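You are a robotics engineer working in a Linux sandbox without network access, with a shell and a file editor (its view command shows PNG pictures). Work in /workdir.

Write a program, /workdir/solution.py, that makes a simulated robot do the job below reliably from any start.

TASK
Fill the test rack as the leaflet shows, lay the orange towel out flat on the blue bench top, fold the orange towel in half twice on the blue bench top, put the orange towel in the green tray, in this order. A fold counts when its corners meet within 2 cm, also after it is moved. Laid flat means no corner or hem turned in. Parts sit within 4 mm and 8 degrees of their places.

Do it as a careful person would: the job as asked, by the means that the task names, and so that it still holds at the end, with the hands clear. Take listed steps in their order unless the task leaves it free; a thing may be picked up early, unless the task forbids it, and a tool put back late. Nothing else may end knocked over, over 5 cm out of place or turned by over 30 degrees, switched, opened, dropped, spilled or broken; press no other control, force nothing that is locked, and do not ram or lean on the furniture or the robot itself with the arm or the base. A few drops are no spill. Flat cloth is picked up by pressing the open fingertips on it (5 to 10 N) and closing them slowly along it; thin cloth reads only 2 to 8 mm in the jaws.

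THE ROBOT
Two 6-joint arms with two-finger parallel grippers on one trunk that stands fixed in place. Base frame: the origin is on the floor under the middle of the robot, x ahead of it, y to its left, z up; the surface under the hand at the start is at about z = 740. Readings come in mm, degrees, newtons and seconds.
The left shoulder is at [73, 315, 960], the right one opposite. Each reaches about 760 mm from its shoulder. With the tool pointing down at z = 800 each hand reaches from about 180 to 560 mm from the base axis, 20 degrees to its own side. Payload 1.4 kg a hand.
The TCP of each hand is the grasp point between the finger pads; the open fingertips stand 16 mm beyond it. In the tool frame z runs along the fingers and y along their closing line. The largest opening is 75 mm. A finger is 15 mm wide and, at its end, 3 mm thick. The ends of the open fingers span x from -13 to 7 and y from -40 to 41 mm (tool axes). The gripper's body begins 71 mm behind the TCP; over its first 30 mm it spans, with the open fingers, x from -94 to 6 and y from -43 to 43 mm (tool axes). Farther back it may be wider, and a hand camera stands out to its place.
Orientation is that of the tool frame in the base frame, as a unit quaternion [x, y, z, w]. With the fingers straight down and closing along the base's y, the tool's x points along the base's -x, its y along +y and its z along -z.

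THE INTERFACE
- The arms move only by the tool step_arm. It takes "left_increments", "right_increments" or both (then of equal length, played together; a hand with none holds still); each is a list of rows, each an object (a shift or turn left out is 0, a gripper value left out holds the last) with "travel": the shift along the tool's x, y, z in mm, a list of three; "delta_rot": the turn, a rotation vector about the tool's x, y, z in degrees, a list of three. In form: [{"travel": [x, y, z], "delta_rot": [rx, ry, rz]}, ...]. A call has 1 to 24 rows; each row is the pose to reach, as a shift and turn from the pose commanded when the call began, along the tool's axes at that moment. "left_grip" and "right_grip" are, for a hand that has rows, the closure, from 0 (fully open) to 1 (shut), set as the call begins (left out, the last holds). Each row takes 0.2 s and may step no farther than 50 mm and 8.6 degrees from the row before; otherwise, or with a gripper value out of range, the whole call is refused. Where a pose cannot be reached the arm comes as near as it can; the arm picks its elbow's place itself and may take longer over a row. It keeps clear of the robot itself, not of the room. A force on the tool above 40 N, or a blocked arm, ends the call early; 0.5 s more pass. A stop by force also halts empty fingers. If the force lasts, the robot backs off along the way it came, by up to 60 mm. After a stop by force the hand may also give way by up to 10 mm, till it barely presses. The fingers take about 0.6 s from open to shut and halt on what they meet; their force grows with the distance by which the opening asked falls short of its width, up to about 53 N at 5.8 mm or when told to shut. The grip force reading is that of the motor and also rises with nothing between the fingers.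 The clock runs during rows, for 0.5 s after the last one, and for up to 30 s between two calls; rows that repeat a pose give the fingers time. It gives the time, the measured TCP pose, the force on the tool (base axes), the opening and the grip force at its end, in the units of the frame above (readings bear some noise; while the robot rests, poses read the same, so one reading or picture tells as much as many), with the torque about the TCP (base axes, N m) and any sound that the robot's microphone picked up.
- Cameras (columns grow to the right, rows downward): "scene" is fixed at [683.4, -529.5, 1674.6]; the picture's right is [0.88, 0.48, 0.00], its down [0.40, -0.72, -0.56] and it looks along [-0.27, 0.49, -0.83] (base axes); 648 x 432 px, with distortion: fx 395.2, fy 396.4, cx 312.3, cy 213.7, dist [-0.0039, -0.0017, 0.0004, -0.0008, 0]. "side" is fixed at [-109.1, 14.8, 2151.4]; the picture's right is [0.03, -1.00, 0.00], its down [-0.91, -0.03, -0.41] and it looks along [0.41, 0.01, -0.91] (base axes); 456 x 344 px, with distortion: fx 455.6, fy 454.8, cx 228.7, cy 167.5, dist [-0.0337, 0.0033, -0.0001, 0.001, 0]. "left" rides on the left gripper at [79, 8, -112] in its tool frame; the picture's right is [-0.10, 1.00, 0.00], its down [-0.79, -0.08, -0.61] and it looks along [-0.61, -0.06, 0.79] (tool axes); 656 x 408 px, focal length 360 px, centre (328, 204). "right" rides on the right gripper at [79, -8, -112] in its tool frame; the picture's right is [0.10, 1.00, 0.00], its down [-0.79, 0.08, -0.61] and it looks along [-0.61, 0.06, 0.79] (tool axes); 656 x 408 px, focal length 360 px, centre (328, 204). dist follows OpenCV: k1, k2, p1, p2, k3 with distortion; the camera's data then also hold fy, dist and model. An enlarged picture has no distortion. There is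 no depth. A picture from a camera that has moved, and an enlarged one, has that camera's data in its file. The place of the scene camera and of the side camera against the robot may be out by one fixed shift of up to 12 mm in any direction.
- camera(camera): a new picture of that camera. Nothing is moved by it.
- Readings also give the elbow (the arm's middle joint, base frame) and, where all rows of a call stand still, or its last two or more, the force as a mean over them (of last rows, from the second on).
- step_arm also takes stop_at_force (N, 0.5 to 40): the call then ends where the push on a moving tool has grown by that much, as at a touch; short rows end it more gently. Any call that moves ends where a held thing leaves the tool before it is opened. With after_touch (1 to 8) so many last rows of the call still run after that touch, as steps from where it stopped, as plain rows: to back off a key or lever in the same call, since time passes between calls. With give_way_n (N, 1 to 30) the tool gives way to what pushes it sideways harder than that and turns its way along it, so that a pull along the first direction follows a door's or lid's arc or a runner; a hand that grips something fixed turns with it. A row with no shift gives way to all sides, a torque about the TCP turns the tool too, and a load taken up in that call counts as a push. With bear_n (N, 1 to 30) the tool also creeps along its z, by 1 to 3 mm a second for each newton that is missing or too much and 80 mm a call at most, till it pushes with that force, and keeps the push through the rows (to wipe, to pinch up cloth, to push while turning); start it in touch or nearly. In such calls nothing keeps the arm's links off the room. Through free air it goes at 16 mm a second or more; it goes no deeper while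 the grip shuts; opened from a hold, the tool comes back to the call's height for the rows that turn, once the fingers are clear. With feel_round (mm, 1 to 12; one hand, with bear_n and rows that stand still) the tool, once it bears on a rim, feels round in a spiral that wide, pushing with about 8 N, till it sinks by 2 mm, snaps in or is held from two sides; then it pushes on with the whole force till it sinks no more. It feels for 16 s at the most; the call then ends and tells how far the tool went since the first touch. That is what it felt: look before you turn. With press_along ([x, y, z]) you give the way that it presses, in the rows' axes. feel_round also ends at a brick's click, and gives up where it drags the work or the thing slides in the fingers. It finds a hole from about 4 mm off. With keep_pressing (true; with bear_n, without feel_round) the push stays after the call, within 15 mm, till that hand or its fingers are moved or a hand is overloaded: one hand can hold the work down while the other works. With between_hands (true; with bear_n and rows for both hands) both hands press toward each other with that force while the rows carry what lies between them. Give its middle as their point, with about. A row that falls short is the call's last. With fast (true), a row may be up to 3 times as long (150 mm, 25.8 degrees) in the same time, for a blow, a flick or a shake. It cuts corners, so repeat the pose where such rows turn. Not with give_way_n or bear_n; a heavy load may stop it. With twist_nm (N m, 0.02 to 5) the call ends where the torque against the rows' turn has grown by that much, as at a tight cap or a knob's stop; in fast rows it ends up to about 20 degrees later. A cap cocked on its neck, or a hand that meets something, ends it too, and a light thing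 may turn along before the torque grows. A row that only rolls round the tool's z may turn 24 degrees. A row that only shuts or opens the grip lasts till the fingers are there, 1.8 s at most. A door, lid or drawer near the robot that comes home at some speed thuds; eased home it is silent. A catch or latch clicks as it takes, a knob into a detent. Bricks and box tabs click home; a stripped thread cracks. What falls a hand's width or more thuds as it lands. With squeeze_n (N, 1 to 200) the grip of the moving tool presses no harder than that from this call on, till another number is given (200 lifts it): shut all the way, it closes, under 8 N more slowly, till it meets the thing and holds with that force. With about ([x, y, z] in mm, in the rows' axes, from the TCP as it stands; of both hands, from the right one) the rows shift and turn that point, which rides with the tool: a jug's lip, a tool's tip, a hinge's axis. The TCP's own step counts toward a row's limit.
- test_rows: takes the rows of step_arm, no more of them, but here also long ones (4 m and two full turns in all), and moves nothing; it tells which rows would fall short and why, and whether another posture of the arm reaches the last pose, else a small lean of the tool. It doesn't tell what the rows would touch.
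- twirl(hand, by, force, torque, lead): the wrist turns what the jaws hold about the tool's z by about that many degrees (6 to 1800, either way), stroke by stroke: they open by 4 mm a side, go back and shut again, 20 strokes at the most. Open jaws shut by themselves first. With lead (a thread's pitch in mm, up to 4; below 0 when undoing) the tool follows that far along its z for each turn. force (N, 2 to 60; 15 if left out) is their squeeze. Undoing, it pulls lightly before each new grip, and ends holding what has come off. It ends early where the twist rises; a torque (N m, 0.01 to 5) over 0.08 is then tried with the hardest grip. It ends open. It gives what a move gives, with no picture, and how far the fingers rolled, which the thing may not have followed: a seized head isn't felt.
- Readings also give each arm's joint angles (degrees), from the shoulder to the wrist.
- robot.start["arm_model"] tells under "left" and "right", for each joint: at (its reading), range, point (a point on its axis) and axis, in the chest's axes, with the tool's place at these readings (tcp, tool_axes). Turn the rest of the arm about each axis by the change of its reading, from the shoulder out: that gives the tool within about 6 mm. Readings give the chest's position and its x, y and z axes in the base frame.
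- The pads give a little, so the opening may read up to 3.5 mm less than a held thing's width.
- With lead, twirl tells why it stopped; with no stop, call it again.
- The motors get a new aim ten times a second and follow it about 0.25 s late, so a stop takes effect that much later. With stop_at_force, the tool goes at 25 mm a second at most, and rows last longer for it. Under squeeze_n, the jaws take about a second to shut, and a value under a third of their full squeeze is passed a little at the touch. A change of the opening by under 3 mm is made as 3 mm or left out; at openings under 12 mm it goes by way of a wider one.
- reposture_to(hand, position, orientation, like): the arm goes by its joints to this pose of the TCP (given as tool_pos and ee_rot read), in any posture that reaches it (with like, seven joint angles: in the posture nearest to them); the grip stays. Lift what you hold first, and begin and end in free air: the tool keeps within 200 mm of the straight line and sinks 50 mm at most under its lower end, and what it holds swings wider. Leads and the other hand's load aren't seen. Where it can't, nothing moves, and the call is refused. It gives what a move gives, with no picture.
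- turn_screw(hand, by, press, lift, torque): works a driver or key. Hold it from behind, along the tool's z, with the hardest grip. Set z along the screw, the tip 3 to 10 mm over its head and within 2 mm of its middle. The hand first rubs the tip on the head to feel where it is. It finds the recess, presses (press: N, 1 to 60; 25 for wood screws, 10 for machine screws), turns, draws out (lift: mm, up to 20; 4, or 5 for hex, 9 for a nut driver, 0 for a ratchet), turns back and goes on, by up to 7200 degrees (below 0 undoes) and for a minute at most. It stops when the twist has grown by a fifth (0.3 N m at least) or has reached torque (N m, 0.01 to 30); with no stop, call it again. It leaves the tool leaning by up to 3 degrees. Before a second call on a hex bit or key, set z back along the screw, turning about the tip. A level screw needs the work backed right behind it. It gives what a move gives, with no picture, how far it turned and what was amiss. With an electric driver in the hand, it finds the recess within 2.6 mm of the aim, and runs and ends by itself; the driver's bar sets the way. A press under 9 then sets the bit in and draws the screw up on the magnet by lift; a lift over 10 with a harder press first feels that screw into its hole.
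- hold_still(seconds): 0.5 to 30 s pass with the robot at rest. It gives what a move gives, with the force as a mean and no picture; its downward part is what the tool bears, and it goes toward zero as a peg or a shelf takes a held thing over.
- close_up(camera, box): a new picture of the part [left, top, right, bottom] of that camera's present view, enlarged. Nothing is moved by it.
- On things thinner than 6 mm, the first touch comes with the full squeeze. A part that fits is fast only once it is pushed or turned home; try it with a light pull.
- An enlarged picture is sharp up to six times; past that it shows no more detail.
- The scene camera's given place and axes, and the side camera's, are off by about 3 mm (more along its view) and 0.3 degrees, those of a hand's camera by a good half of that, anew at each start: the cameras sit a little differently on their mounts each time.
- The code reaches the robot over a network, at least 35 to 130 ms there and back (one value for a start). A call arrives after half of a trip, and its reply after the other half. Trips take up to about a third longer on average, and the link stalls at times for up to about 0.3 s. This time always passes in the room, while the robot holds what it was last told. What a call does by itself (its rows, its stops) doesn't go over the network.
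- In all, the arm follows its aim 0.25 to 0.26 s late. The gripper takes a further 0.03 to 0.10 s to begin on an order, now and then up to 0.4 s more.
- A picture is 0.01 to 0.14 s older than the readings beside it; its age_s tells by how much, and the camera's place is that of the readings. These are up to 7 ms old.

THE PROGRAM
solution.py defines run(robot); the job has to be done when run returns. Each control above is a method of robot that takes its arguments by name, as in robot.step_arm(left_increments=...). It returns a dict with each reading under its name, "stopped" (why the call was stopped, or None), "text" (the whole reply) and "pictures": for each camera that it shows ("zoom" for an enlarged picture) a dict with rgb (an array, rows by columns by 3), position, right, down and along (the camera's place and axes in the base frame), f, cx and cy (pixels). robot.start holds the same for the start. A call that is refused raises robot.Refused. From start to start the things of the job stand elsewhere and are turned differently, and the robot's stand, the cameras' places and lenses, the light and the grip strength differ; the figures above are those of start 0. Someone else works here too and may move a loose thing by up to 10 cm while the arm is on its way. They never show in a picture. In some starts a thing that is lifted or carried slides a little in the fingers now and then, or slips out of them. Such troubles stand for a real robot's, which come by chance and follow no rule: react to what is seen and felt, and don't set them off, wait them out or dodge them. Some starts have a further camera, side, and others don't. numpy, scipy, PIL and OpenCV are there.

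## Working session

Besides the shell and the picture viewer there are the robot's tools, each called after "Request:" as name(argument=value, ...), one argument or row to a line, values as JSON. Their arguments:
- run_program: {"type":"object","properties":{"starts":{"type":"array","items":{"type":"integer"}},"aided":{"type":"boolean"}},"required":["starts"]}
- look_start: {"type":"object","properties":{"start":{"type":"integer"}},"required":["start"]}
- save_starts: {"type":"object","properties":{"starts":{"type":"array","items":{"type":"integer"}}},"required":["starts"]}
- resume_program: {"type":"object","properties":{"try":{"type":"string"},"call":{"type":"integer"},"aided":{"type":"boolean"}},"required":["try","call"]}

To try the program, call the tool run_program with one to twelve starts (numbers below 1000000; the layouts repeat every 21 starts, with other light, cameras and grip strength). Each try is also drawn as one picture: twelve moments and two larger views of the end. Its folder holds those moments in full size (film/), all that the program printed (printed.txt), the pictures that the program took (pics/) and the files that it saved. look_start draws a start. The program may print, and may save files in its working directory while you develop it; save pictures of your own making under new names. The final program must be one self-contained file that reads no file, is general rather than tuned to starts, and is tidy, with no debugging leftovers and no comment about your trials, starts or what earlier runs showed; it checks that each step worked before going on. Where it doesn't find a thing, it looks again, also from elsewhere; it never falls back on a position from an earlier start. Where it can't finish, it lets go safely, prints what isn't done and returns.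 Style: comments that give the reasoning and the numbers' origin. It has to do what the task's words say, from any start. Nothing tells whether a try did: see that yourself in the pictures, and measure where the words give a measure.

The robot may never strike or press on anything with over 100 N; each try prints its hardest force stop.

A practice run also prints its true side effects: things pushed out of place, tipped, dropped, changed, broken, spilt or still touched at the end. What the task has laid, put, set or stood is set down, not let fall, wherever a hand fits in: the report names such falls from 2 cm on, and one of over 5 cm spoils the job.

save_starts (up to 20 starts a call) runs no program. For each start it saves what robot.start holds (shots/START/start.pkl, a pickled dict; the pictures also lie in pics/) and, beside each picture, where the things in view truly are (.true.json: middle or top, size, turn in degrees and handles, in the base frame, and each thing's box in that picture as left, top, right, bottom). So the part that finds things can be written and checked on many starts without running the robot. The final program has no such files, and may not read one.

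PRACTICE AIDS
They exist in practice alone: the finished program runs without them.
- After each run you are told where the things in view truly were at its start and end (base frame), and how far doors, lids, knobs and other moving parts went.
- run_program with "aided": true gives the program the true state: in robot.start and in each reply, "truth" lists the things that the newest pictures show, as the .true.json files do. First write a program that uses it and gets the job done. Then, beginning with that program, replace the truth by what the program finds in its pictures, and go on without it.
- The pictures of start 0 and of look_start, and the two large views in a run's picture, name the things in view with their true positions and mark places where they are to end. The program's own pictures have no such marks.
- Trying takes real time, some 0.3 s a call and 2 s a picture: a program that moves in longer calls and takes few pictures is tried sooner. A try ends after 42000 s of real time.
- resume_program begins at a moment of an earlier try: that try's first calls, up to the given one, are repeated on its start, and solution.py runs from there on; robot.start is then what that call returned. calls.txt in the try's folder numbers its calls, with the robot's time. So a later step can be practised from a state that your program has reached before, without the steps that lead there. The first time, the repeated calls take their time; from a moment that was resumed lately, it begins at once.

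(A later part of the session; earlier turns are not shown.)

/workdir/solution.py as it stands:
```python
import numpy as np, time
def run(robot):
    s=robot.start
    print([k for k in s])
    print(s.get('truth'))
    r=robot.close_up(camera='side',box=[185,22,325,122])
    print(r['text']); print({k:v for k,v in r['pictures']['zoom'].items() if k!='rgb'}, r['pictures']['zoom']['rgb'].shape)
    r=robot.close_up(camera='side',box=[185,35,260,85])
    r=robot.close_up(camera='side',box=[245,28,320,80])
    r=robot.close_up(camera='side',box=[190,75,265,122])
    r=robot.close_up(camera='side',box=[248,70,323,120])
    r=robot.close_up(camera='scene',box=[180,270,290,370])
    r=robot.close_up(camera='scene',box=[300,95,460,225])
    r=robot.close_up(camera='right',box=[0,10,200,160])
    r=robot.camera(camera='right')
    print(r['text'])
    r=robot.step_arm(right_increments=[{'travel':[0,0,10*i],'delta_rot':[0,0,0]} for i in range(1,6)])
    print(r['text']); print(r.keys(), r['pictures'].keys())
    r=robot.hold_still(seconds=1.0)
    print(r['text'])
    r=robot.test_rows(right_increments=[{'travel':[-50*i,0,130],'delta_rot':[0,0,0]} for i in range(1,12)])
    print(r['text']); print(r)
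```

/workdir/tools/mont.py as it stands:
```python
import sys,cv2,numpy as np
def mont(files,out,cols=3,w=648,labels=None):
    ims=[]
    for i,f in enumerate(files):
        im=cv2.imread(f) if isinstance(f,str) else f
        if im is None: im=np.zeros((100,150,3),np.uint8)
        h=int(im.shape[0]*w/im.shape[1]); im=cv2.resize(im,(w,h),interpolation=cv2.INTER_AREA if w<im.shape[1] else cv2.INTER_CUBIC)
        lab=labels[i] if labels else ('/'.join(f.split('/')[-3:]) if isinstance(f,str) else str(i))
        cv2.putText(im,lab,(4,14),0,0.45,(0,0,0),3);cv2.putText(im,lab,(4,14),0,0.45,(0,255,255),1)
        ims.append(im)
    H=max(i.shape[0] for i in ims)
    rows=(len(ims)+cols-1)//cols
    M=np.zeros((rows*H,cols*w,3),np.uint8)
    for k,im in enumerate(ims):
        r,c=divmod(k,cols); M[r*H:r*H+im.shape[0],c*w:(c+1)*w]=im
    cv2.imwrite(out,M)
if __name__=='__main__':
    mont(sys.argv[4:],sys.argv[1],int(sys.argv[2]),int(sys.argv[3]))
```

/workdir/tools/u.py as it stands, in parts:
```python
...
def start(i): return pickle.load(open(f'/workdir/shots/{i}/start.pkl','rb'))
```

View /workdir/v/a.png

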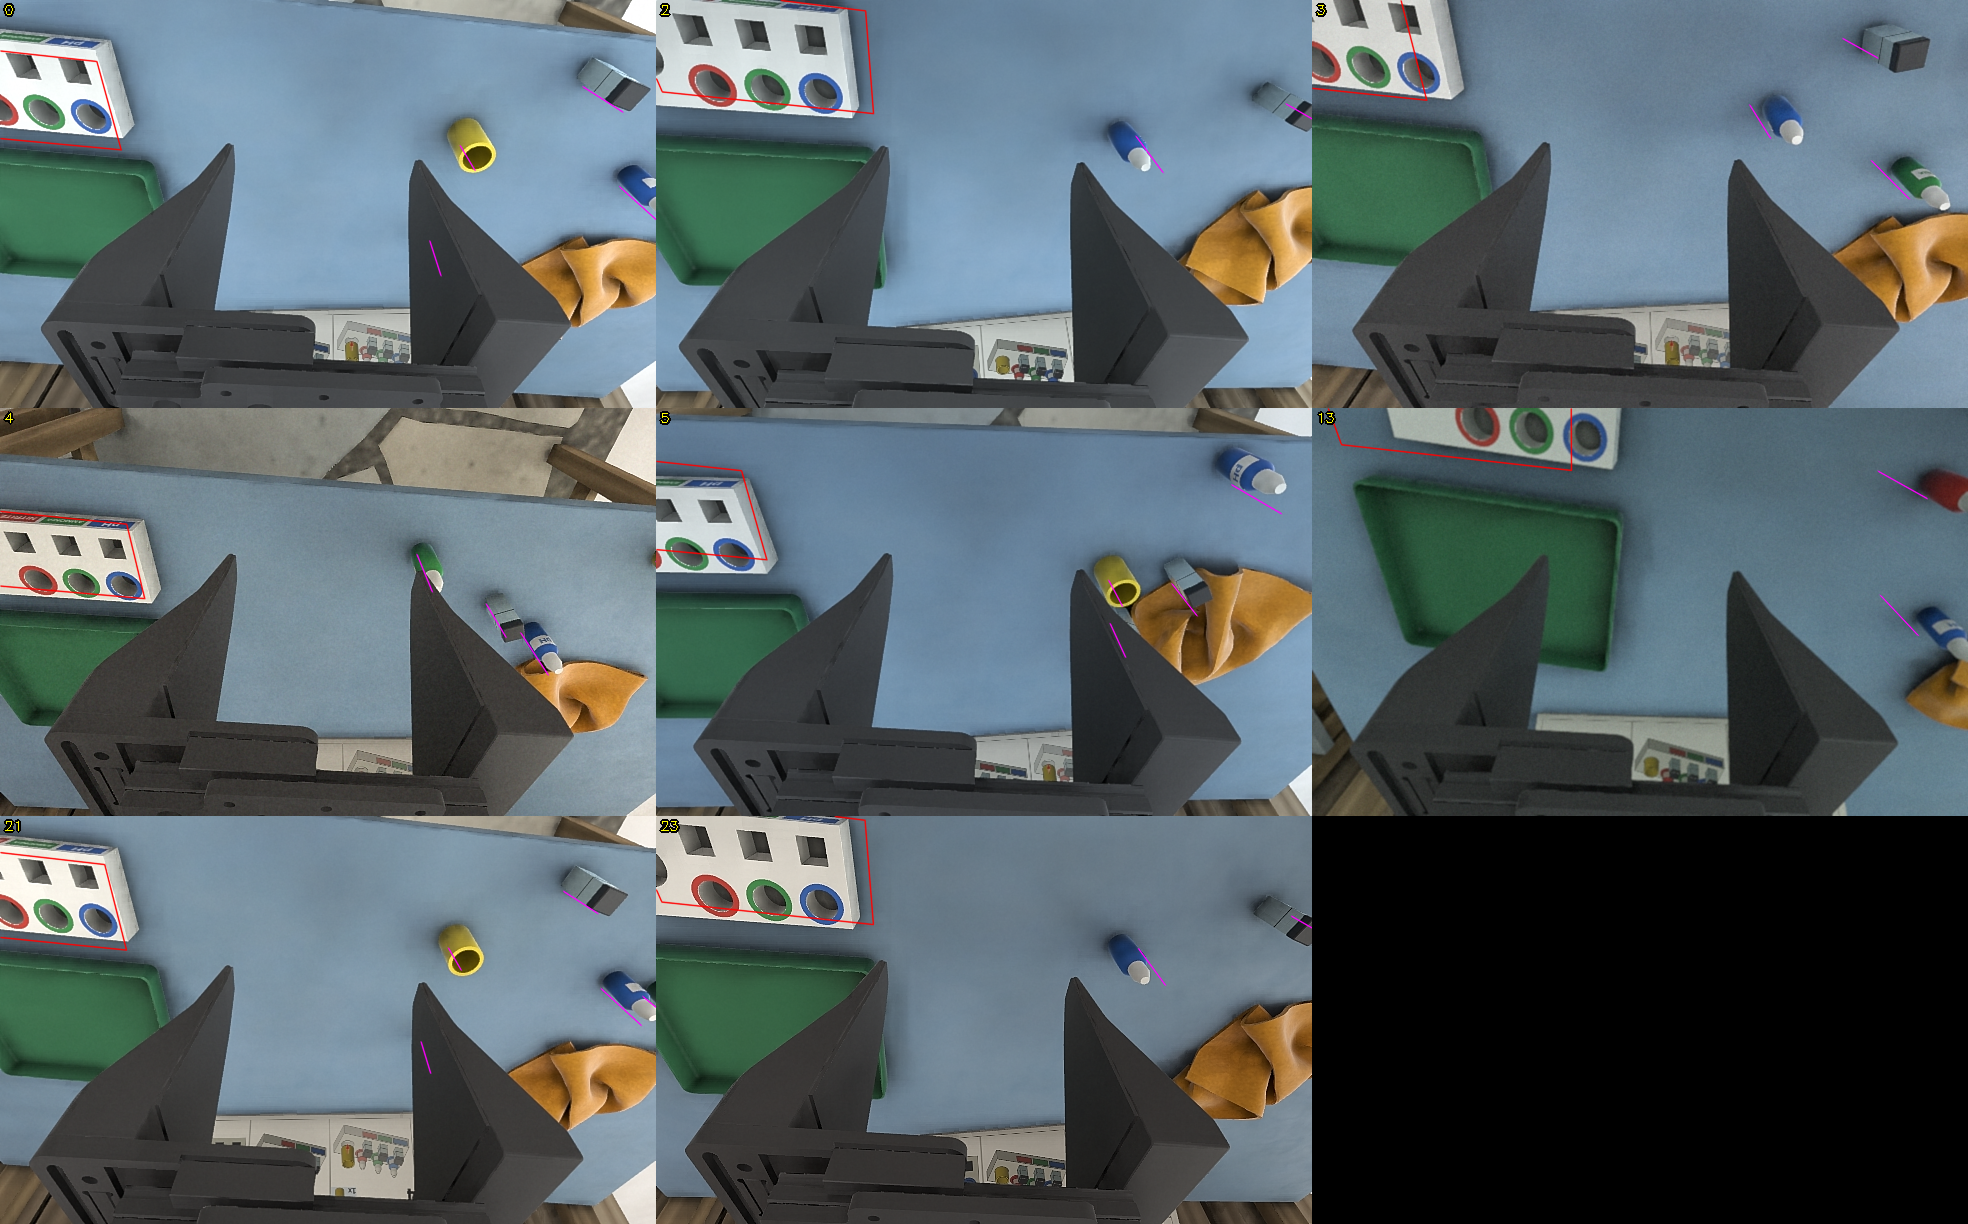

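```bash
cd /workdir; mkdir -p exp; cat > exp/base.py <<'E'
import numpy as np, cv2, pickle, time
from scipy.spatial.transform import Rotation as Ro
np.set_printoptions(precision=1,suppress=True,linewidth=200)
DOWN=np.diag([-1.,1,-1])
SIDE={'left':1,'right':-1}
def rx(a): a=np.radians(a); c,s=np.cos(a),np.sin(a); return np.array([[1,0,0],[0,c,-s],[0,s,c]])
def ry(a): a=np.radians(a); c,s=np.cos(a),np.sin(a); return np.array([[c,0,s],[0,1,0],[-s,0,c]])
def rz(a): a=np.radians(a); c,s=np.cos(a),np.sin(a); return np.array([[c,-s,0],[s,c,0],[0,0,1]])
def rv(R): return Ro.from_matrix(R).as_rotvec(degrees=True)
def rm(v): return Ro.from_rotvec(v,degrees=True).as_matrix()
def fk(h,q):
    R=rz(q[0]); p=np.array([60.,300*SIDE[h],960])+R@[20,0,0]
    R=R@ry(q[1]); p=p+R@[0,0,264]
    R=R@ry(q[2]-90); p=p+R@[245,0,60]
    R=R@ry(q[3]-90); p=p+R@[0,0,-74]
    R=R@rx(q[4])@rz(q[5])@DOWN
    return p+R@[44,0,166.3],R
def ik(h,p,R):
    w=np.asarray(p)-R@[44,0,166.3]-[60,300*SIDE[h],960]
    q0=np.degrees(np.arctan2(w[1],w[0]))
    M=rz(-q0)@R@DOWN
    phi,q4,q5=Ro.from_matrix(M).as_euler('YXZ',degrees=True)
    v=np.array([np.hypot(w[0],w[1])-20,0,w[2]])+ry(phi)@[0,0,74]
    d=np.hypot(v[0],v[2]); L=np.hypot(245,60)
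    c=(d*d-264**2-L*L)/(2*264*L)
    if abs(c)>1: return None
    e=np.arccos(c)
    q1=np.degrees(np.arctan2(v[0],v[2])-np.arctan2(L*np.sin(e),264+L*np.cos(e)))
    q2=np.degrees(e)+np.degrees(np.arctan2(60,245))
    return np.array([q0,q1,q2,phi+180-q1-q2,q4,q5])
def canon(h,j):
    m=SIDE[h]; return np.array([-m*j[0],j[1],j[3],j[4],m*(j[5]-90),m*j[6]])
class B:
    def __init__(s,robot):
        s.r=robot; s.last=robot.start; s.cmd={h:s.pose(h) for h in SIDE}; s.log=[]; s.n=0
    def pose(s,h): return np.array(s.last[h+'_tool_pos']),Ro.from_quat(s.last[h+'_ee_rot']).as_matrix()
    def q(s,h): return canon(h,s.last[h+'_joint angles'])
    def rec(s,tag,r,**k):
        s.n+=1
        if 'time' in r: s.last=r
        s.log.append(dict(tag=tag,n=s.n,cmd=dict(s.cmd),read={a:b for a,b in s.last.items() if a not in('pictures','text','truth')},text=r['text'],truth=r.get('truth'),**k)); return r
    def path(s,h,way,v=25,w=6):
        out=[]; p0,R0=s.cmd[h]
        for p,R in way:
            p=np.asarray(p,float); a=rv(R0.T@R); n=max(1,int(np.ceil(max(np.linalg.norm(p-p0)/v,np.linalg.norm(a)/w))))
            out+=[(p0+(p-p0)*i/n,R0@rm(a*i/n)) for i in range(1,n+1)]; p0,R0=p,R
        return out
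    def play(s,paths,tag='step',**kw):
        n=max(len(v) for v in paths.values())
        for k in range(0,n,24):
            a={}
            for h,P in paths.items():
                P=(P+[P[-1]]*n)[:n][k:k+24]; p0,R0=s.cmd[h]
                a[h+'_increments']=[{'travel':(R0.T@(p-p0)).tolist(),'delta_rot':rv(R0.T@R).tolist()} for p,R in P]
                s.cmd[h]=P[-1]
            r=s.rec(tag,s.r.step_arm(**a,**kw))
            if r['stopped']: print('STOP',r['stopped']); break
        return r
    def go(s,h,p,R=None,v=25,w=6,hold=0,**kw):
        R=s.cmd[h][1] if R is None else R
        P=s.path(h,[(p,R)],v,w); return s.play({h:P+[P[-1]]*hold},**kw)
    def repost(s,h,p,R):
        r=s.r.reposture_to(hand=h,position=[float(x) for x in p],orientation=Ro.from_matrix(R).as_quat().tolist())
        s.cmd[h]=(np.asarray(p,float),R); return s.rec('repost',r)
    def pic(s,c,box=None,tag='pic'):
        r=s.r.camera(camera=c) if box is None else s.r.close_up(camera=c,box=[int(x) for x in box])
        p=r['pictures'][c if box is None else 'zoom']; s.rec(tag,r,pic=p,cam=c); return p
    def show(s,h,t=''):
        p,R=s.pose(h); pc,Rc=s.cmd[h]; qc=ik(h,pc,Rc)
        print(t,'t',s.last['time'],'p',p,'dp',p-pc,'dR',rv(R@Rc.T),'dq',s.q(h)-qc if qc is not None else None,'F',s.last[h+'_ft_force'],'w',s.last[h+'_grip_width'])
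    def dump(s): pickle.dump(s.log,open('log.pkl','wb'))
def proj(p,X):
    c=(np.asarray(X,float)-p['position'])@np.array([p['right'],p['down'],p['along']]).T
    return np.stack([p['f']*c[...,0]/c[...,2]+p['cx'],p.get('fy',p['f'])*c[...,1]/c[...,2]+p['cy']],-1)
def thing(b,name): return [t for t in b.r.start['truth'] if t['name']==name]
E
cat > exp/e1.py <<'E'
def run(robot):
    b=B(robot); h='right'
    try:
        rack=np.array(thing(b,'test rack')[0]['centre'])
        t0=time.time()
        print(fk(h,b.q(h))[0],b.pose(h)[0],ik(h,*b.pose(h))-b.q(h))
        r=b.repost(h,[rack[0],rack[1]+100,920],DOWN); print(r['text']); b.show(h,'repost')
        b.rec('hold',robot.hold_still(seconds=1)); b.show(h,'hold')
        b.pic('right',tag='cal')
        rng=np.random.default_rng(0)
        for i in range(24):
            for _ in range(1000):
                z=rng.uniform(810,950); R=rz(rng.uniform(-90,90))@rx(rng.uniform(-15,15))@ry(rng.uniform(-15,15))@DOWN
                cam=R@[79,-8,-112]; al=R@np.array([-.61+.79*.25,.06,.79+.61*.25])
                p=rack+[0,0,14]-al*(z+cam[2]-768)/-al[2]-cam+np.r_[rng.uniform(-15,15,2),0]
                q=ik(h,p,R)
                if q is not None and abs(q[3])<85 and abs(q[5])<110 and q[2]>25 and p[0]>200: break
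            b.go(h,p,R,hold=2); b.show(h,'pose'); b.pic('right',tag='cal')
        print('wall',time.time()-t0)
        p=np.array([rack[0]-20,rack[1],820.])
        b.go(h,p,DOWN,hold=2); b.show(h,'base')
        for ax in range(3):
            for d in (2,4,6,8,10,12,14,12,10,8,6,4,2,0,-2,-4,-6,-8,-10,-12,-14,-10,-5,0):
                b.go(h,p+np.eye(3)[ax]*d); b.show(h,f'ax{ax} {d}')
        print('wall',time.time()-t0)
        sc=robot.start['pictures']['scene']
        p=np.array([rack[0]+30,0,850.])
        for yaw in (0,60,120,-60):
            b.go(h,p,rz(yaw)@DOWN,hold=1); c=proj(sc,p+[0,0,50]); b.pic('scene',[c[0]-75,c[1]-50,c[0]+75,c[1]+50],tag='grip')
        b.go(h,[p[0],0,790],DOWN); b.show(h,'above')
        r=b.go(h,[p[0],0,730],v=4,stop_at_force=8); print(r['text']); b.show(h,'touch')
        b.rec('hold',robot.hold_still(seconds=1)); b.show(h,'hold')
        b.pic('right')
        b.cmd[h]=b.pose(h)
        r=b.go(h,b.cmd[h][0]+[0,0,40]); b.show(h,'up')
        r=b.go(h,b.cmd[h][0]-[0,0,30]); b.show(h,'down')
        r=b.go(h,b.cmd[h][0],hold=10,bear_n=7); print(r['text']); b.show(h,'bear')
        r=b.go(h,b.cmd[h][0],hold=5); b.show(h,'after')
        r=b.go(h,b.cmd[h][0]+[0,0,40]); b.show(h,'up')
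        print('wall',time.time()-t0)
    finally: b.dump()
E
cat exp/base.py exp/e1.py > solution.py
```

```text
(no output)
```

Request:
run_program(
  starts=[0],
  aided=true,
)

```text
start 0: the program ran to its end; ended at 166 s after 143 calls; force stops 0; side effects: none; picture: runs/004_start0/film.png
truly, at the start (base frame, mm): acidity test bottle middle [392.0, 314.0, 776.0], turned -128.0 degrees; sample vial middle [426.0, 520.0, 770.0], turned -171.0 degrees; ammonia test bottle middle [397.0, 372.0, 776.0], turned 100.0 degrees; sample vial middle [285.0, 208.0, 770.0], turned -103.0 degrees; nitrite test bottle middle [321.0, 422.0, 776.0], turned -164.0 degrees; sample vial middle [501.0, 118.0, 770.0], turned 124.0 degrees; sample cup middle [360.0, 111.0, 765.0], turned 174.0 degrees; orange towel middle [586.0, 337.0, 762.0], its own corners [[588.0, 374.0, 743.0], [655.0, 268.0, 744.0], [582.0, 230.0, 769.0], [496.0, 429.0, 743.0]], 29% lying open; blue bench top top [615.0, -10.0, 740.0], turned -90.0 degrees; green tray top [530.0, -350.0, 744.0], turned -90.0 degrees; test rack middle [345.0, -330.0, 754.0], turned -90.0 degrees
truly, at the end (base frame, mm): acidity test bottle middle [392.0, 314.0, 776.0], turned -128.0 degrees; sample vial middle [426.0, 520.0, 770.0], turned -171.0 degrees; ammonia test bottle middle [397.0, 372.0, 776.0], turned 100.0 degrees; sample vial middle [285.0, 208.0, 770.0], turned -103.0 degrees; nitrite test bottle middle [321.0, 422.0, 776.0], turned -164.0 degrees; sample vial middle [501.0, 118.0, 770.0], turned 124.0 degrees; sample cup middle [360.0, 111.0, 765.0], turned 174.0 degrees; orange towel middle [586.0, 337.0, 762.0], its own corners [[588.0, 374.0, 743.0], [655.0,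 268.0, 744.0], [582.0, 230.0, 769.0], [496.0, 429.0, 743.0]], 29% lying open; blue bench top top [615.0, -10.0, 740.0], turned -90.0 degrees; green tray top [530.0, -350.0, 744.0], turned -90.0 degrees; test rack middle [345.0, -330.0, 754.0], turned -90.0 degrees; towel tray middle [530.0, -350.0, 755.0], turned -90.0 degrees; test kit leaflet middle [804.0, -45.0, 873.0], turned -81.0 degrees
8, 73.1, 90.4, -47.4]
left_elbow: [86.1, 328.0, 1222.8]
right_tool_pos: [380.6, 3.8, 757.8]
right_ee_rot: [0.003, 1.0, 0.01, 0.006]
right_ft_force: [-0.5, -1.0, 1.0]
right_moment: [0.15, -0.02, 0.0]
right_grip_width: 74.9
right_gripper_force: 0.2
right_joint angles: [39.7, 56.7, 0.0, 72.1, 50.0, 89.6, 40.1]
right_elbow: [245.2, -145.9, 1104.7]
right joints allow a turn about the tool's z of: [70.0, -160.0]
chest position: [-0.1, -0.1, 960.1]
chest axes: [[1.0, 0.0, 0.0], [0.0, 1.0, 0.0], [0.0, 0.0, 1.0]]
stopped in row 15 (right hand): the force on the tool changed by as much as was asked; the commanded pose now lies on the row's line, as far along as the tool got
touch t 157.4 p [380.6   3.8 757.8] dp [ 5.6  3.8 27.8] dR [ 1.1 -0.7 -0.3] dq [-0.2 -2.9 -1.3  3.   0.4 -0.2] F [-0.5, -1.0, 1.0] w 74.9
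hold t 158.9 p [380.6   3.8 757.8] dp [ 5.6  3.8 27.8] dR [ 1.1 -0.7 -0.3] dq [-0.2 -2.9 -1.3  3.   0.4 -0.2] F [-0.1, -0.2, 0.4] w 75.0
up t 159.9 p [376.6  -0.5 782.5] dp [ -4.   -4.3 -15.3] dR [-0.9  1.  -0.1] dq [-0.   1.4  1.2 -1.2 -0.  -0. ] F [0.5, -0.4, -2.1] w 75.0
down t 160.8 p [384.4   6.4 780.7] dp [ 3.8  2.6 12.9] dR [ 0.7 -0.9 -0. ] dq [-0.  -1.3 -0.9  1.  -0.  -0.1] F [-1.0, -1.0, 2.2] w 75.0
time: 163.6
left_tool_pos: [209.5, 516.3, 970.2]
left_ee_rot: [-0.005, 1.0, 0.003, -0.002]
left_ft_force: [-0.3, 0.1, 0.1]
left_mean force: [-0.09, 0.06, -0.09]
left_moment: [0.03, 0.03, 0.0]
left_grip_width: 75.0
left_gripper_force: 0.0
left_joint angles: [-48.0, 4.0, 0.0, 102.8, 73.1, 90.4, -47.4]
left_elbow: [86.1, 328.0, 1222.8]
right_tool_pos: [386.2, 8.5, 757.0]
right_ee_rot: [0.003, 1.0, 0.016, 0.015]
right_ft_force: [-0.3, -0.6, 7.9]
right_mean force: [0.13, -0.38, 4.25]
right_moment: [-0.28, 0.09, 0.01]
right_grip_width: 75.0
right_gripper_force: 0.0
right_joint angles: [39.7, 57.1, 0.0, 71.2, 49.1, 89.7, 40.1]
right_elbow: [245.9, -145.7, 1103.0]
right joints allow a turn about the tool's z of: [70.0, -160.0]
chest position: [-0.2, -0.1, 960.1]
chest axes: [[1.0, 0.0, 0.0001], [0.0, 1.0, 0.0], [-0.0001, 0.0, 1.0]]
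bear t 163.6 p [386.2   8.5 757. ] dp [  5.6   4.7 -10.8] dR [ 0.7 -1.  -0. ] dq [ 0.1  1.5 -0.5 -2.4 -0.1 -0.1] F [-0.3, -0.6, 7.9] w 75.0
after t 165.4 p [386.2   8.5 757. ] dp [  5.6   4.7 -10.8] dR [ 0.7 -1.  -0. ] dq [ 0.1  1.5 -0.5 -2.4 -0.1 -0.1] F [0.2, -0.5, 8.7] w 75.0
up t 166.3 p [377.5   0.9 760.4] dp [ -3.1  -2.9 -47.4] dR [-1.   1.2 -0.1] dq [-0.   4.9  2.3 -5.7 -0.1 -0. ] F [0.3, 0.5, -3.5] w 75.0
wall 442.38120222091675
```

```bash
cd /workdir; ls runs/004_start0; grep -E '^(repost|hold|pose|base|ax|wall|above|\[)' runs/004_start0/printed.txt | sed 's/ w 7.*//; s/ \+/ /g' | cut -c1-150 | awk 'NR<14 || (NR>27 && NR<54) || NR>76'; python3 tools/mont.py v/a.png 2 800 $(ls runs/004_start0/pics/*zoom.png)
```

```text
calls.txt
film
film.png
log.pkl
pics
printed.txt
solution.py
[268.6 -41.2 973. ] [268.5 -41. 973.1] [ 0. -0.1 0.1 -0.1 0. -0. ]
repost t 1.2 p [ 342.7 -230.7 917.5] dp [-2.3 -0.7 -2.5] dR [-0.9 1.8 -2.5] dq [-0.1 1.3 -0.8 1.4 -0.4 -2.4] F [6.2, 1.1, 0.4]
hold t 2.7 p [ 346.2 -231.4 917.2] dp [ 1.2 -1.4 -2.8] dR [-0.6 0.9 -0.5] dq [-0.1 1.2 -0.7 0.5 -0.4 -0.4] F [6.2, 0.5, 0.7]
pose t 5.3 p [ 319.9 -253.8 896.2] dp [ 2.1 0.2 -3. ] dR [ 0.7 0.6 -0. ] dq [-0.5 0.9 -0.4 -0.3 0.7 0.6] F [6.2, 0.7, 0.5]
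pose t 9.3 p [ 361.1 -348.9 896. ] dp [-3.1 0.7 1.1] dR [-0.6 -0.9 -0.3] dq [ 0.4 -1.4 1.7 -1.1 -0.5 -0.8] F [-6.9, 1.4, -1.1]
pose t 14.7 p [ 321.8 -255.9 930.1] dp [3.6 1. 0.1] dR [0.5 0.2 0.3] dq [-0.2 1. -0.9 -0. 0.5 0.5] F [6.0, -0.9, 1.3]
pose t 18.3 p [ 331.9 -302.2 857.3] dp [3.2 1.4 5.3] dR [ 1. -1.1 -1. ] dq [-0.3 -0.9 -0.5 0.4 0.8 -0.7] F [-0.1, -0.9, 3.6]
pose t 20.7 p [ 340.2 -365.7 897.6] dp [-1. 1.1 1.4] dR [-1.1 -0.5 -0.2] dq [ 0.3 -1.2 1. -0.8 -0.6 -0.8] F [-4.6, 3.1, -0.3]
pose t 22.7 p [ 341.8 -313.7 900.7] dp [ 2.7 -0.4 -5.7] dR [0.8 0.4 0.2] dq [-0.4 1.3 -0.4 -0.5 0.7 0.7] F [4.5, -0.6, -1.6]
pose t 26.9 p [ 366.4 -374. 880.4] dp [-0.9 0. 2.4] dR [-0.8 -0.2 -0.1] dq [ 0.3 -0.7 0.5 -0.3 -0.6 -0.5] F [-6.0, 3.0, -0.7]
pose t 31.3 p [ 341.8 -325. 888.8] dp [ 3.5 2. -4.4] dR [ 0.6 -0. 0.8] dq [ 0.3 1.1 -0.6 -0.4 0.4 0.6] F [6.1, -0.4, -1.0]
pose t 35.5 p [ 361.6 -349.8 820.4] dp [-3.4 -0. -1.4] dR [-0.5 1.2 -0.7] dq [ 0.2 0.5 -0.1 0.6 -0.6 -0.9] F [4.8, -0.6, -1.7]
pose t 40.8 p [ 340.5 -347.1 853.4] dp [ 3.5 1.9 -3.7] dR [ 0.7 -0.2 1. ] dq [ 0.3 1.2 -0.6 -0.4 0.6 0.8] F [6.0, -0.9, -0.6]
wall 224.20990681648254
base t 80.1 p [ 327.5 -331.7 826.5] dp [ 2.5 -1.7 6.5] dR [ 0.5 -0.8 -0.7] dq [-0.7 -1. -0.5 0.8 0.6 -0. ] F [0.3, -0.9, 2.1]
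ax0 2 t 80.8 p [ 326.8 -331.1 824.6] dp [-0.2 -1.1 4.6] dR [ 0.5 -0.3 -0.6] dq [-0.6 -1. -0. 0.6 0.6 -0. ] F [-2.0, -0.9, 1.9]
ax0 4 t 81.5 p [ 325.8 -330.5 822.6] dp [-3.2 -0.5 2.6] dR [ 0.6 -0. -0.5] dq [-0.5 -0.8 0.5 0.4 0.6 0. ] F [-5.4, -0.8, 1.2]
ax0 6 t 82.3 p [ 326.9 -330.2 821.4] dp [-4.1 -0.2 1.4] dR [ 0.6 0.2 -0.5] dq [-0.5 -0.7 0.6 0.4 0.5 0.1] F [-5.8, -0.4, 1.7]
ax0 8 t 83.1 p [ 329. -329.4 821.9] dp [-4. 0.6 1.9] dR [ 0.6 0.1 -0.2] dq [-0.3 -0.9 0.9 0.2 0.5 0.1] F [-6.7, 0.0, 0.9]
ax0 10 t 83.8 p [ 331.8 -329.8 822.5] dp [-3.2 0.2 2.5] dR [ 0.5 -0.3 -0.2] dq [-0.3 -1. 0.8 0.1 0.5 0.1] F [-6.2, -0.4, 0.9]
ax0 12 t 84.6 p [ 332.9 -329.8 822. ] dp [-4.1 0.2 2. ] dR [ 0.5 -0.2 -0.2] dq [-0.4 -1.2 1.1 -0.1 0.5 0.2] F [-5.6, -0.9, 1.3]
ax0 14 t 85.3 p [ 337.1 -330.2 821.9] dp [-1.9 -0.2 1.9] dR [ 0.5 -0.5 -0.2] dq [-0.4 -1. 0.8 -0.3 0.5 0.2] F [-6.2, 0.3, 0.2]
ax0 12 t 86.1 p [ 337.2 -330.2 822. ] dp [ 0.2 -0.2 2. ] dR [ 0.5 -0.5 -0.2] dq [-0.4 -0.6 0.2 -0.1 0.5 0.2] F [-4.0, 0.2, 0.6]
ax0 10 t 86.8 p [ 337.2 -330.2 822. ] dp [ 2.2 -0.2 2. ] dR [ 0.5 -0.5 -0.2] dq [-0.3 -0.2 -0.3 0.1 0.5 0.1] F [0.1, -1.2, 0.3]
ax0 8 t 87.6 p [ 337. -330.2 821.8] dp [ 4. -0.2 1.8] dR [ 0.5 -0.5 -0.2] dq [-0.3 0.1 -0.7 0.2 0.5 0.1] F [2.6, -0.8, 1.3]
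ax0 6 t 88.3 p [ 331.9 -329.7 819.6] dp [ 0.9 0.3 -0.4] dR [ 0.6 0.2 -0.2] dq [-0.3 0.5 -0.5 0.3 0.5 0.1] F [3.2, -0.9, 0.7]
ax0 4 t 89.1 p [ 329.4 -329.3 818.6] dp [ 0.4 0.7 -1.4] dR [ 0.6 0.6 -0.2] dq [-0.2 0.8 -0.6 0.4 0.5 0. ] F [3.7, -1.0, -1.1]
ax0 2 t 89.8 p [ 325.8 -329.4 816.8] dp [-1.2 0.6 -3.2] dR [ 0.6 1. -0.2] dq [-0.2 1.1 -0.5 0.4 0.5 -0. ] F [4.5, -0.2, 0.0]
ax0 0 t 90.6 p [ 322.8 -328.8 816.4] dp [-2.2 1.2 -3.6] dR [ 0.6 1.3 -0.2] dq [-0.2 1.2 -0.3 0.5 0.5 -0. ] F [5.9, -1.2, -1.7]
ax0 -2 t 91.3 p [ 320.9 -328.6 816.4] dp [-2.1 1.4 -3.6] dR [ 0.6 1.3 -0.2] dq [-0.1 1.2 -0.4 0.4 0.5 -0.1] F [6.1, -0.9, -1.4]
ax0 -4 t 92.1 p [ 319.5 -328.6 816.5] dp [-1.5 1.4 -3.5] dR [ 0.6 1.1 -0.2] dq [-0.1 1.3 -0.5 0.4 0.5 -0.1] F [5.0, -1.1, -1.4]
ax0 -6 t 92.8 p [ 318.1 -328.5 816.4] dp [-0.9 1.5 -3.6] dR [ 0.6 1.1 -0.2] dq [-0. 1.4 -0.6 0.4 0.5 -0.2] F [5.5, -0.6, -2.9]
ax0 -8 t 93.6 p [ 317.2 -328.3 817.2] dp [ 0.2 1.7 -2.8] dR [ 0.6 1. -0.2] dq [-0. 1.3 -0.8 0.6 0.5 -0.2] F [4.9, -1.1, -1.3]
ax0 -10 t 94.3 p [ 314.6 -328.4 817.2] dp [-0.4 1.6 -2.8] dR [ 0.6 1.3 -0.2] dq [ 0. 1.3 -0.8 0.7 0.5 -0.2] F [5.2, -0.3, -1.9]
ax0 -12 t 95.1 p [ 312.8 -328.2 818.4] dp [-0.2 1.8 -1.6] dR [ 0.6 1. -0.2] dq [ 0.1 1.1 -0.7 0.8 0.5 -0.3] F [5.5, -0.3, -1.4]
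ax0 -14 t 95.8 p [ 310.2 -327.6 817.6] dp [-0.8 2.4 -2.4] dR [ 0.6 1.1 -0.2] dq [ 0.1 1.2 -0.7 0.7 0.5 -0.3] F [4.4, -1.1, -2.5]
ax0 -10 t 96.6 p [ 310. -327.5 817.7] dp [-5. 2.5 -2.3] dR [ 0.6 1.1 -0.2] dq [ 0. 0.4 0.3 0.4 0.5 -0.2] F [0.2, -0.6, -2.4]
ax0 -5 t 97.3 p [ 316.7 -328.2 820. ] dp [-3.3 1.8 0. ] dR [ 0.5 0.2 -0.2] dq [-0.1 -0.4 0.6 0.1 0.5 -0.1] F [-2.9, 0.6, -0.5]
ax0 0 t 98.1 p [ 324.5 -328.9 821.7] dp [-0.5 1.1 1.7] dR [ 0.5 -0.6 -0.2] dq [-0.1 -0.8 0.6 -0.2 0.5 -0. ] F [-5.8, 0.1, 0.6]
ax1 0 t 116.2 p [ 324.9 -330.7 821.9] dp [-0.1 -0.7 1.9] dR [ 0.3 -0.5 0.5] dq [-0.4 -0.6 0.3 -0. 0.5 0.8] F [-2.3, -1.0, -0.8]
ax2 2 t 117.0 p [ 323.9 -330.4 822.1] dp [-1.1 -0.4 0.1] dR [ 0.5 -0.2 0.3] dq [-0.4 -0.4 0.4 -0.3 0.5 0.6] F [-2.0, -1.1, -0.8]
ax2 4 t 117.7 p [ 322.7 -330.3 822.4] dp [-2.3 -0.3 -1.6] dR [0.5 0.1 0.3] dq [-0.4 -0.1 0.6 -0.4 0.5 0.6] F [-4.0, -0.4, -0.9]
ax2 6 t 118.5 p [ 321.2 -329.7 822.7] dp [-3.8 0.3 -3.3] dR [0.5 0.5 0.3] dq [-0.3 0.2 0.8 -0.4 0.5 0.6] F [-2.2, -0.5, -1.1]
ax2 8 t 119.2 p [ 320.5 -329.6 823.4] dp [-4.5 0.4 -4.6] dR [0.5 0.7 0.3] dq [-0.3 0.4 0.8 -0.4 0.5 0.6] F [-1.7, -0.2, -2.4]
ax2 10 t 120.0 p [ 319.1 -329.4 823.8] dp [-5.9 0.6 -6.2] dR [0.6 1.1 0.3] dq [-0.3 0.7 1. -0.6 0.5 0.6] F [-1.3, -1.2, -2.7]
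ax2 12 t 120.7 p [ 318.6 -329.5 824.9] dp [-6.4 0.5 -7.1] dR [0.6 1.3 0.2] dq [-0.3 0.9 1. -0.5 0.5 0.6] F [-0.6, -1.1, -3.8]
ax2 14 t 121.5 p [ 319.6 -329.5 826.8] dp [-5.4 0.5 -7.2] dR [0.6 1.3 0.2] dq [-0.3 1.2 0.7 -0.5 0.5 0.6] F [-0.7, -1.3, -4.0]
ax2 12 t 122.2 p [ 319.5 -329.5 826.8] dp [-5.5 0.5 -5.2] dR [0.6 1.4 0.2] dq [-0.3 0.9 0.5 -0. 0.5 0.6] F [0.2, -0.5, -2.8]
ax2 10 t 123.0 p [ 319.8 -329.5 826.8] dp [-5.2 0.5 -3.2] dR [0.6 1.3 0.2] dq [-0.3 0.7 0.3 0.4 0.5 0.5] F [-0.2, -0.9, -1.7]
ax2 8 t 123.7 p [ 320.1 -329.6 826.7] dp [-4.9 0.4 -1.3] dR [0.6 1.1 0.3] dq [-0.3 0.4 0.1 0.8 0.5 0.6] F [-1.2, -0.2, -1.0]
ax2 6 t 124.5 p [ 322.7 -329.9 825.9] dp [-2.3 0.1 -0.1] dR [0.5 0.6 0.3] dq [-0.3 0.2 -0.1 0.5 0.5 0.6] F [0.9, -1.1, 0.5]
ax2 4 t 125.2 p [ 324.3 -330.1 825.6] dp [-0.7 -0.1 1.6] dR [0.5 0.2 0.3] dq [-0.3 -0.1 -0.3 0.7 0.5 0.6] F [0.7, 0.2, 1.1]
ax2 2 t 126.0 p [ 325.4 -330.1 825.3] dp [ 0.4 -0.1 3.3] dR [ 0.5 -0. 0.3] dq [-0.3 -0.4 -0.5 0.8 0.5 0.6] F [-1.7, -0.4, 0.9]
ax2 0 t 126.7 p [ 326.7 -330.1 825. ] dp [ 1.7 -0.1 5. ] dR [ 0.3 -0.3 0.3] dq [-0.2 -0.6 -0.6 1. 0.5 0.6] F [0.0, -0.2, 1.6]
ax2 -2 t 127.5 p [ 328.8 -330.5 824.9] dp [ 3.8 -0.5 6.9] dR [ 0.5 -0.8 0.3] dq [-0.3 -0.9 -0.8 0.9 0.5 0.6] F [0.0, -0.8, 3.0]
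ax2 -4 t 128.2 p [ 329.7 -330.5 822.6] dp [ 4.7 -0.5 6.6] dR [ 0.5 -0.9 0.3] dq [-0.2 -0.8 -0.9 0.9 0.5 0.6] F [-0.4, -1.4, 1.9]
ax2 -6 t 129.0 p [ 329.6 -330.5 820.4] dp [ 4.6 -0.5 6.4] dR [ 0.5 -0.9 0.3] dq [-0.2 -0.7 -0.9 0.8 0.5 0.6] F [1.1, -1.0, 3.0]
ax2 -8 t 129.7 p [ 328.9 -330.7 817.3] dp [ 3.9 -0.7 5.3] dR [ 0.5 -0.9 0.3] dq [-0.3 -0.7 -0.6 0.6 0.5 0.6] F [-0.1, 0.0, 2.9]
ax2 -10 t 130.5 p [ 329. -330.3 816.5] dp [ 4. -0.3 6.5] dR [ 0.3 -1. 0.3] dq [-0.2 -0.9 -0.7 0.7 0.5 0.6] F [0.4, -0.7, 3.4]
ax2 -12 t 131.2 p [ 328.6 -330.5 813.8] dp [ 3.6 -0.5 5.8] dR [ 0.3 -0.9 0.3] dq [-0.3 -0.9 -0.6 0.5 0.4 0.6] F [0.6, -0.4, 2.0]
ax2 -14 t 132.0 p [ 329.3 -330.4 811.8] dp [ 4.3 -0.4 5.8] dR [ 0.3 -1. 0.3] dq [-0.3 -0.9 -0.6 0.6 0.4 0.6] F [0.1, -0.7, 3.2]
ax2 -10 t 132.7 p [ 329.4 -330.3 811.9] dp [ 4.4 -0.3 1.9] dR [ 0.3 -1. 0.3] dq [-0.2 -0.3 -0.3 -0.3 0.4 0.6] F [0.7, -0.4, 1.3]
ax2 -5 t 133.5 p [ 326.3 -330.5 812.6] dp [ 1.3 -0.5 -2.4] dR [ 0.3 -0.2 0.3] dq [-0.3 0.4 0.1 -0.6 0.4 0.6] F [1.2, -0.6, -0.3]
ax2 0 t 134.2 p [ 321.3 -329.9 813.8] dp [-3.7 0.1 -6.2] dR [0.5 0.9 0.2] dq [-0.3 1.1 0.6 -0.5 0.4 0.6] F [0.4, 0.4, -2.8]
wall 355.17547631263733
above t 153.6 p [373.6 -0.6 795.5] dp [-1.4 -0.6 5.5] dR [ 0.2 0.2 -1.9] dq [-0.2 -1.1 0.8 0.3 0.2 -1.8] F [-7.1, -5.9, 1.1]
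hold t 158.9 p [380.6 3.8 757.8] dp [ 5.6 3.8 27.8] dR [ 1.1 -0.7 -0.3] dq [-0.2 -2.9 -1.3 3. 0.4 -0.2] F [-0.1, -0.2, 0.4]
wall 442.38120222091675
```

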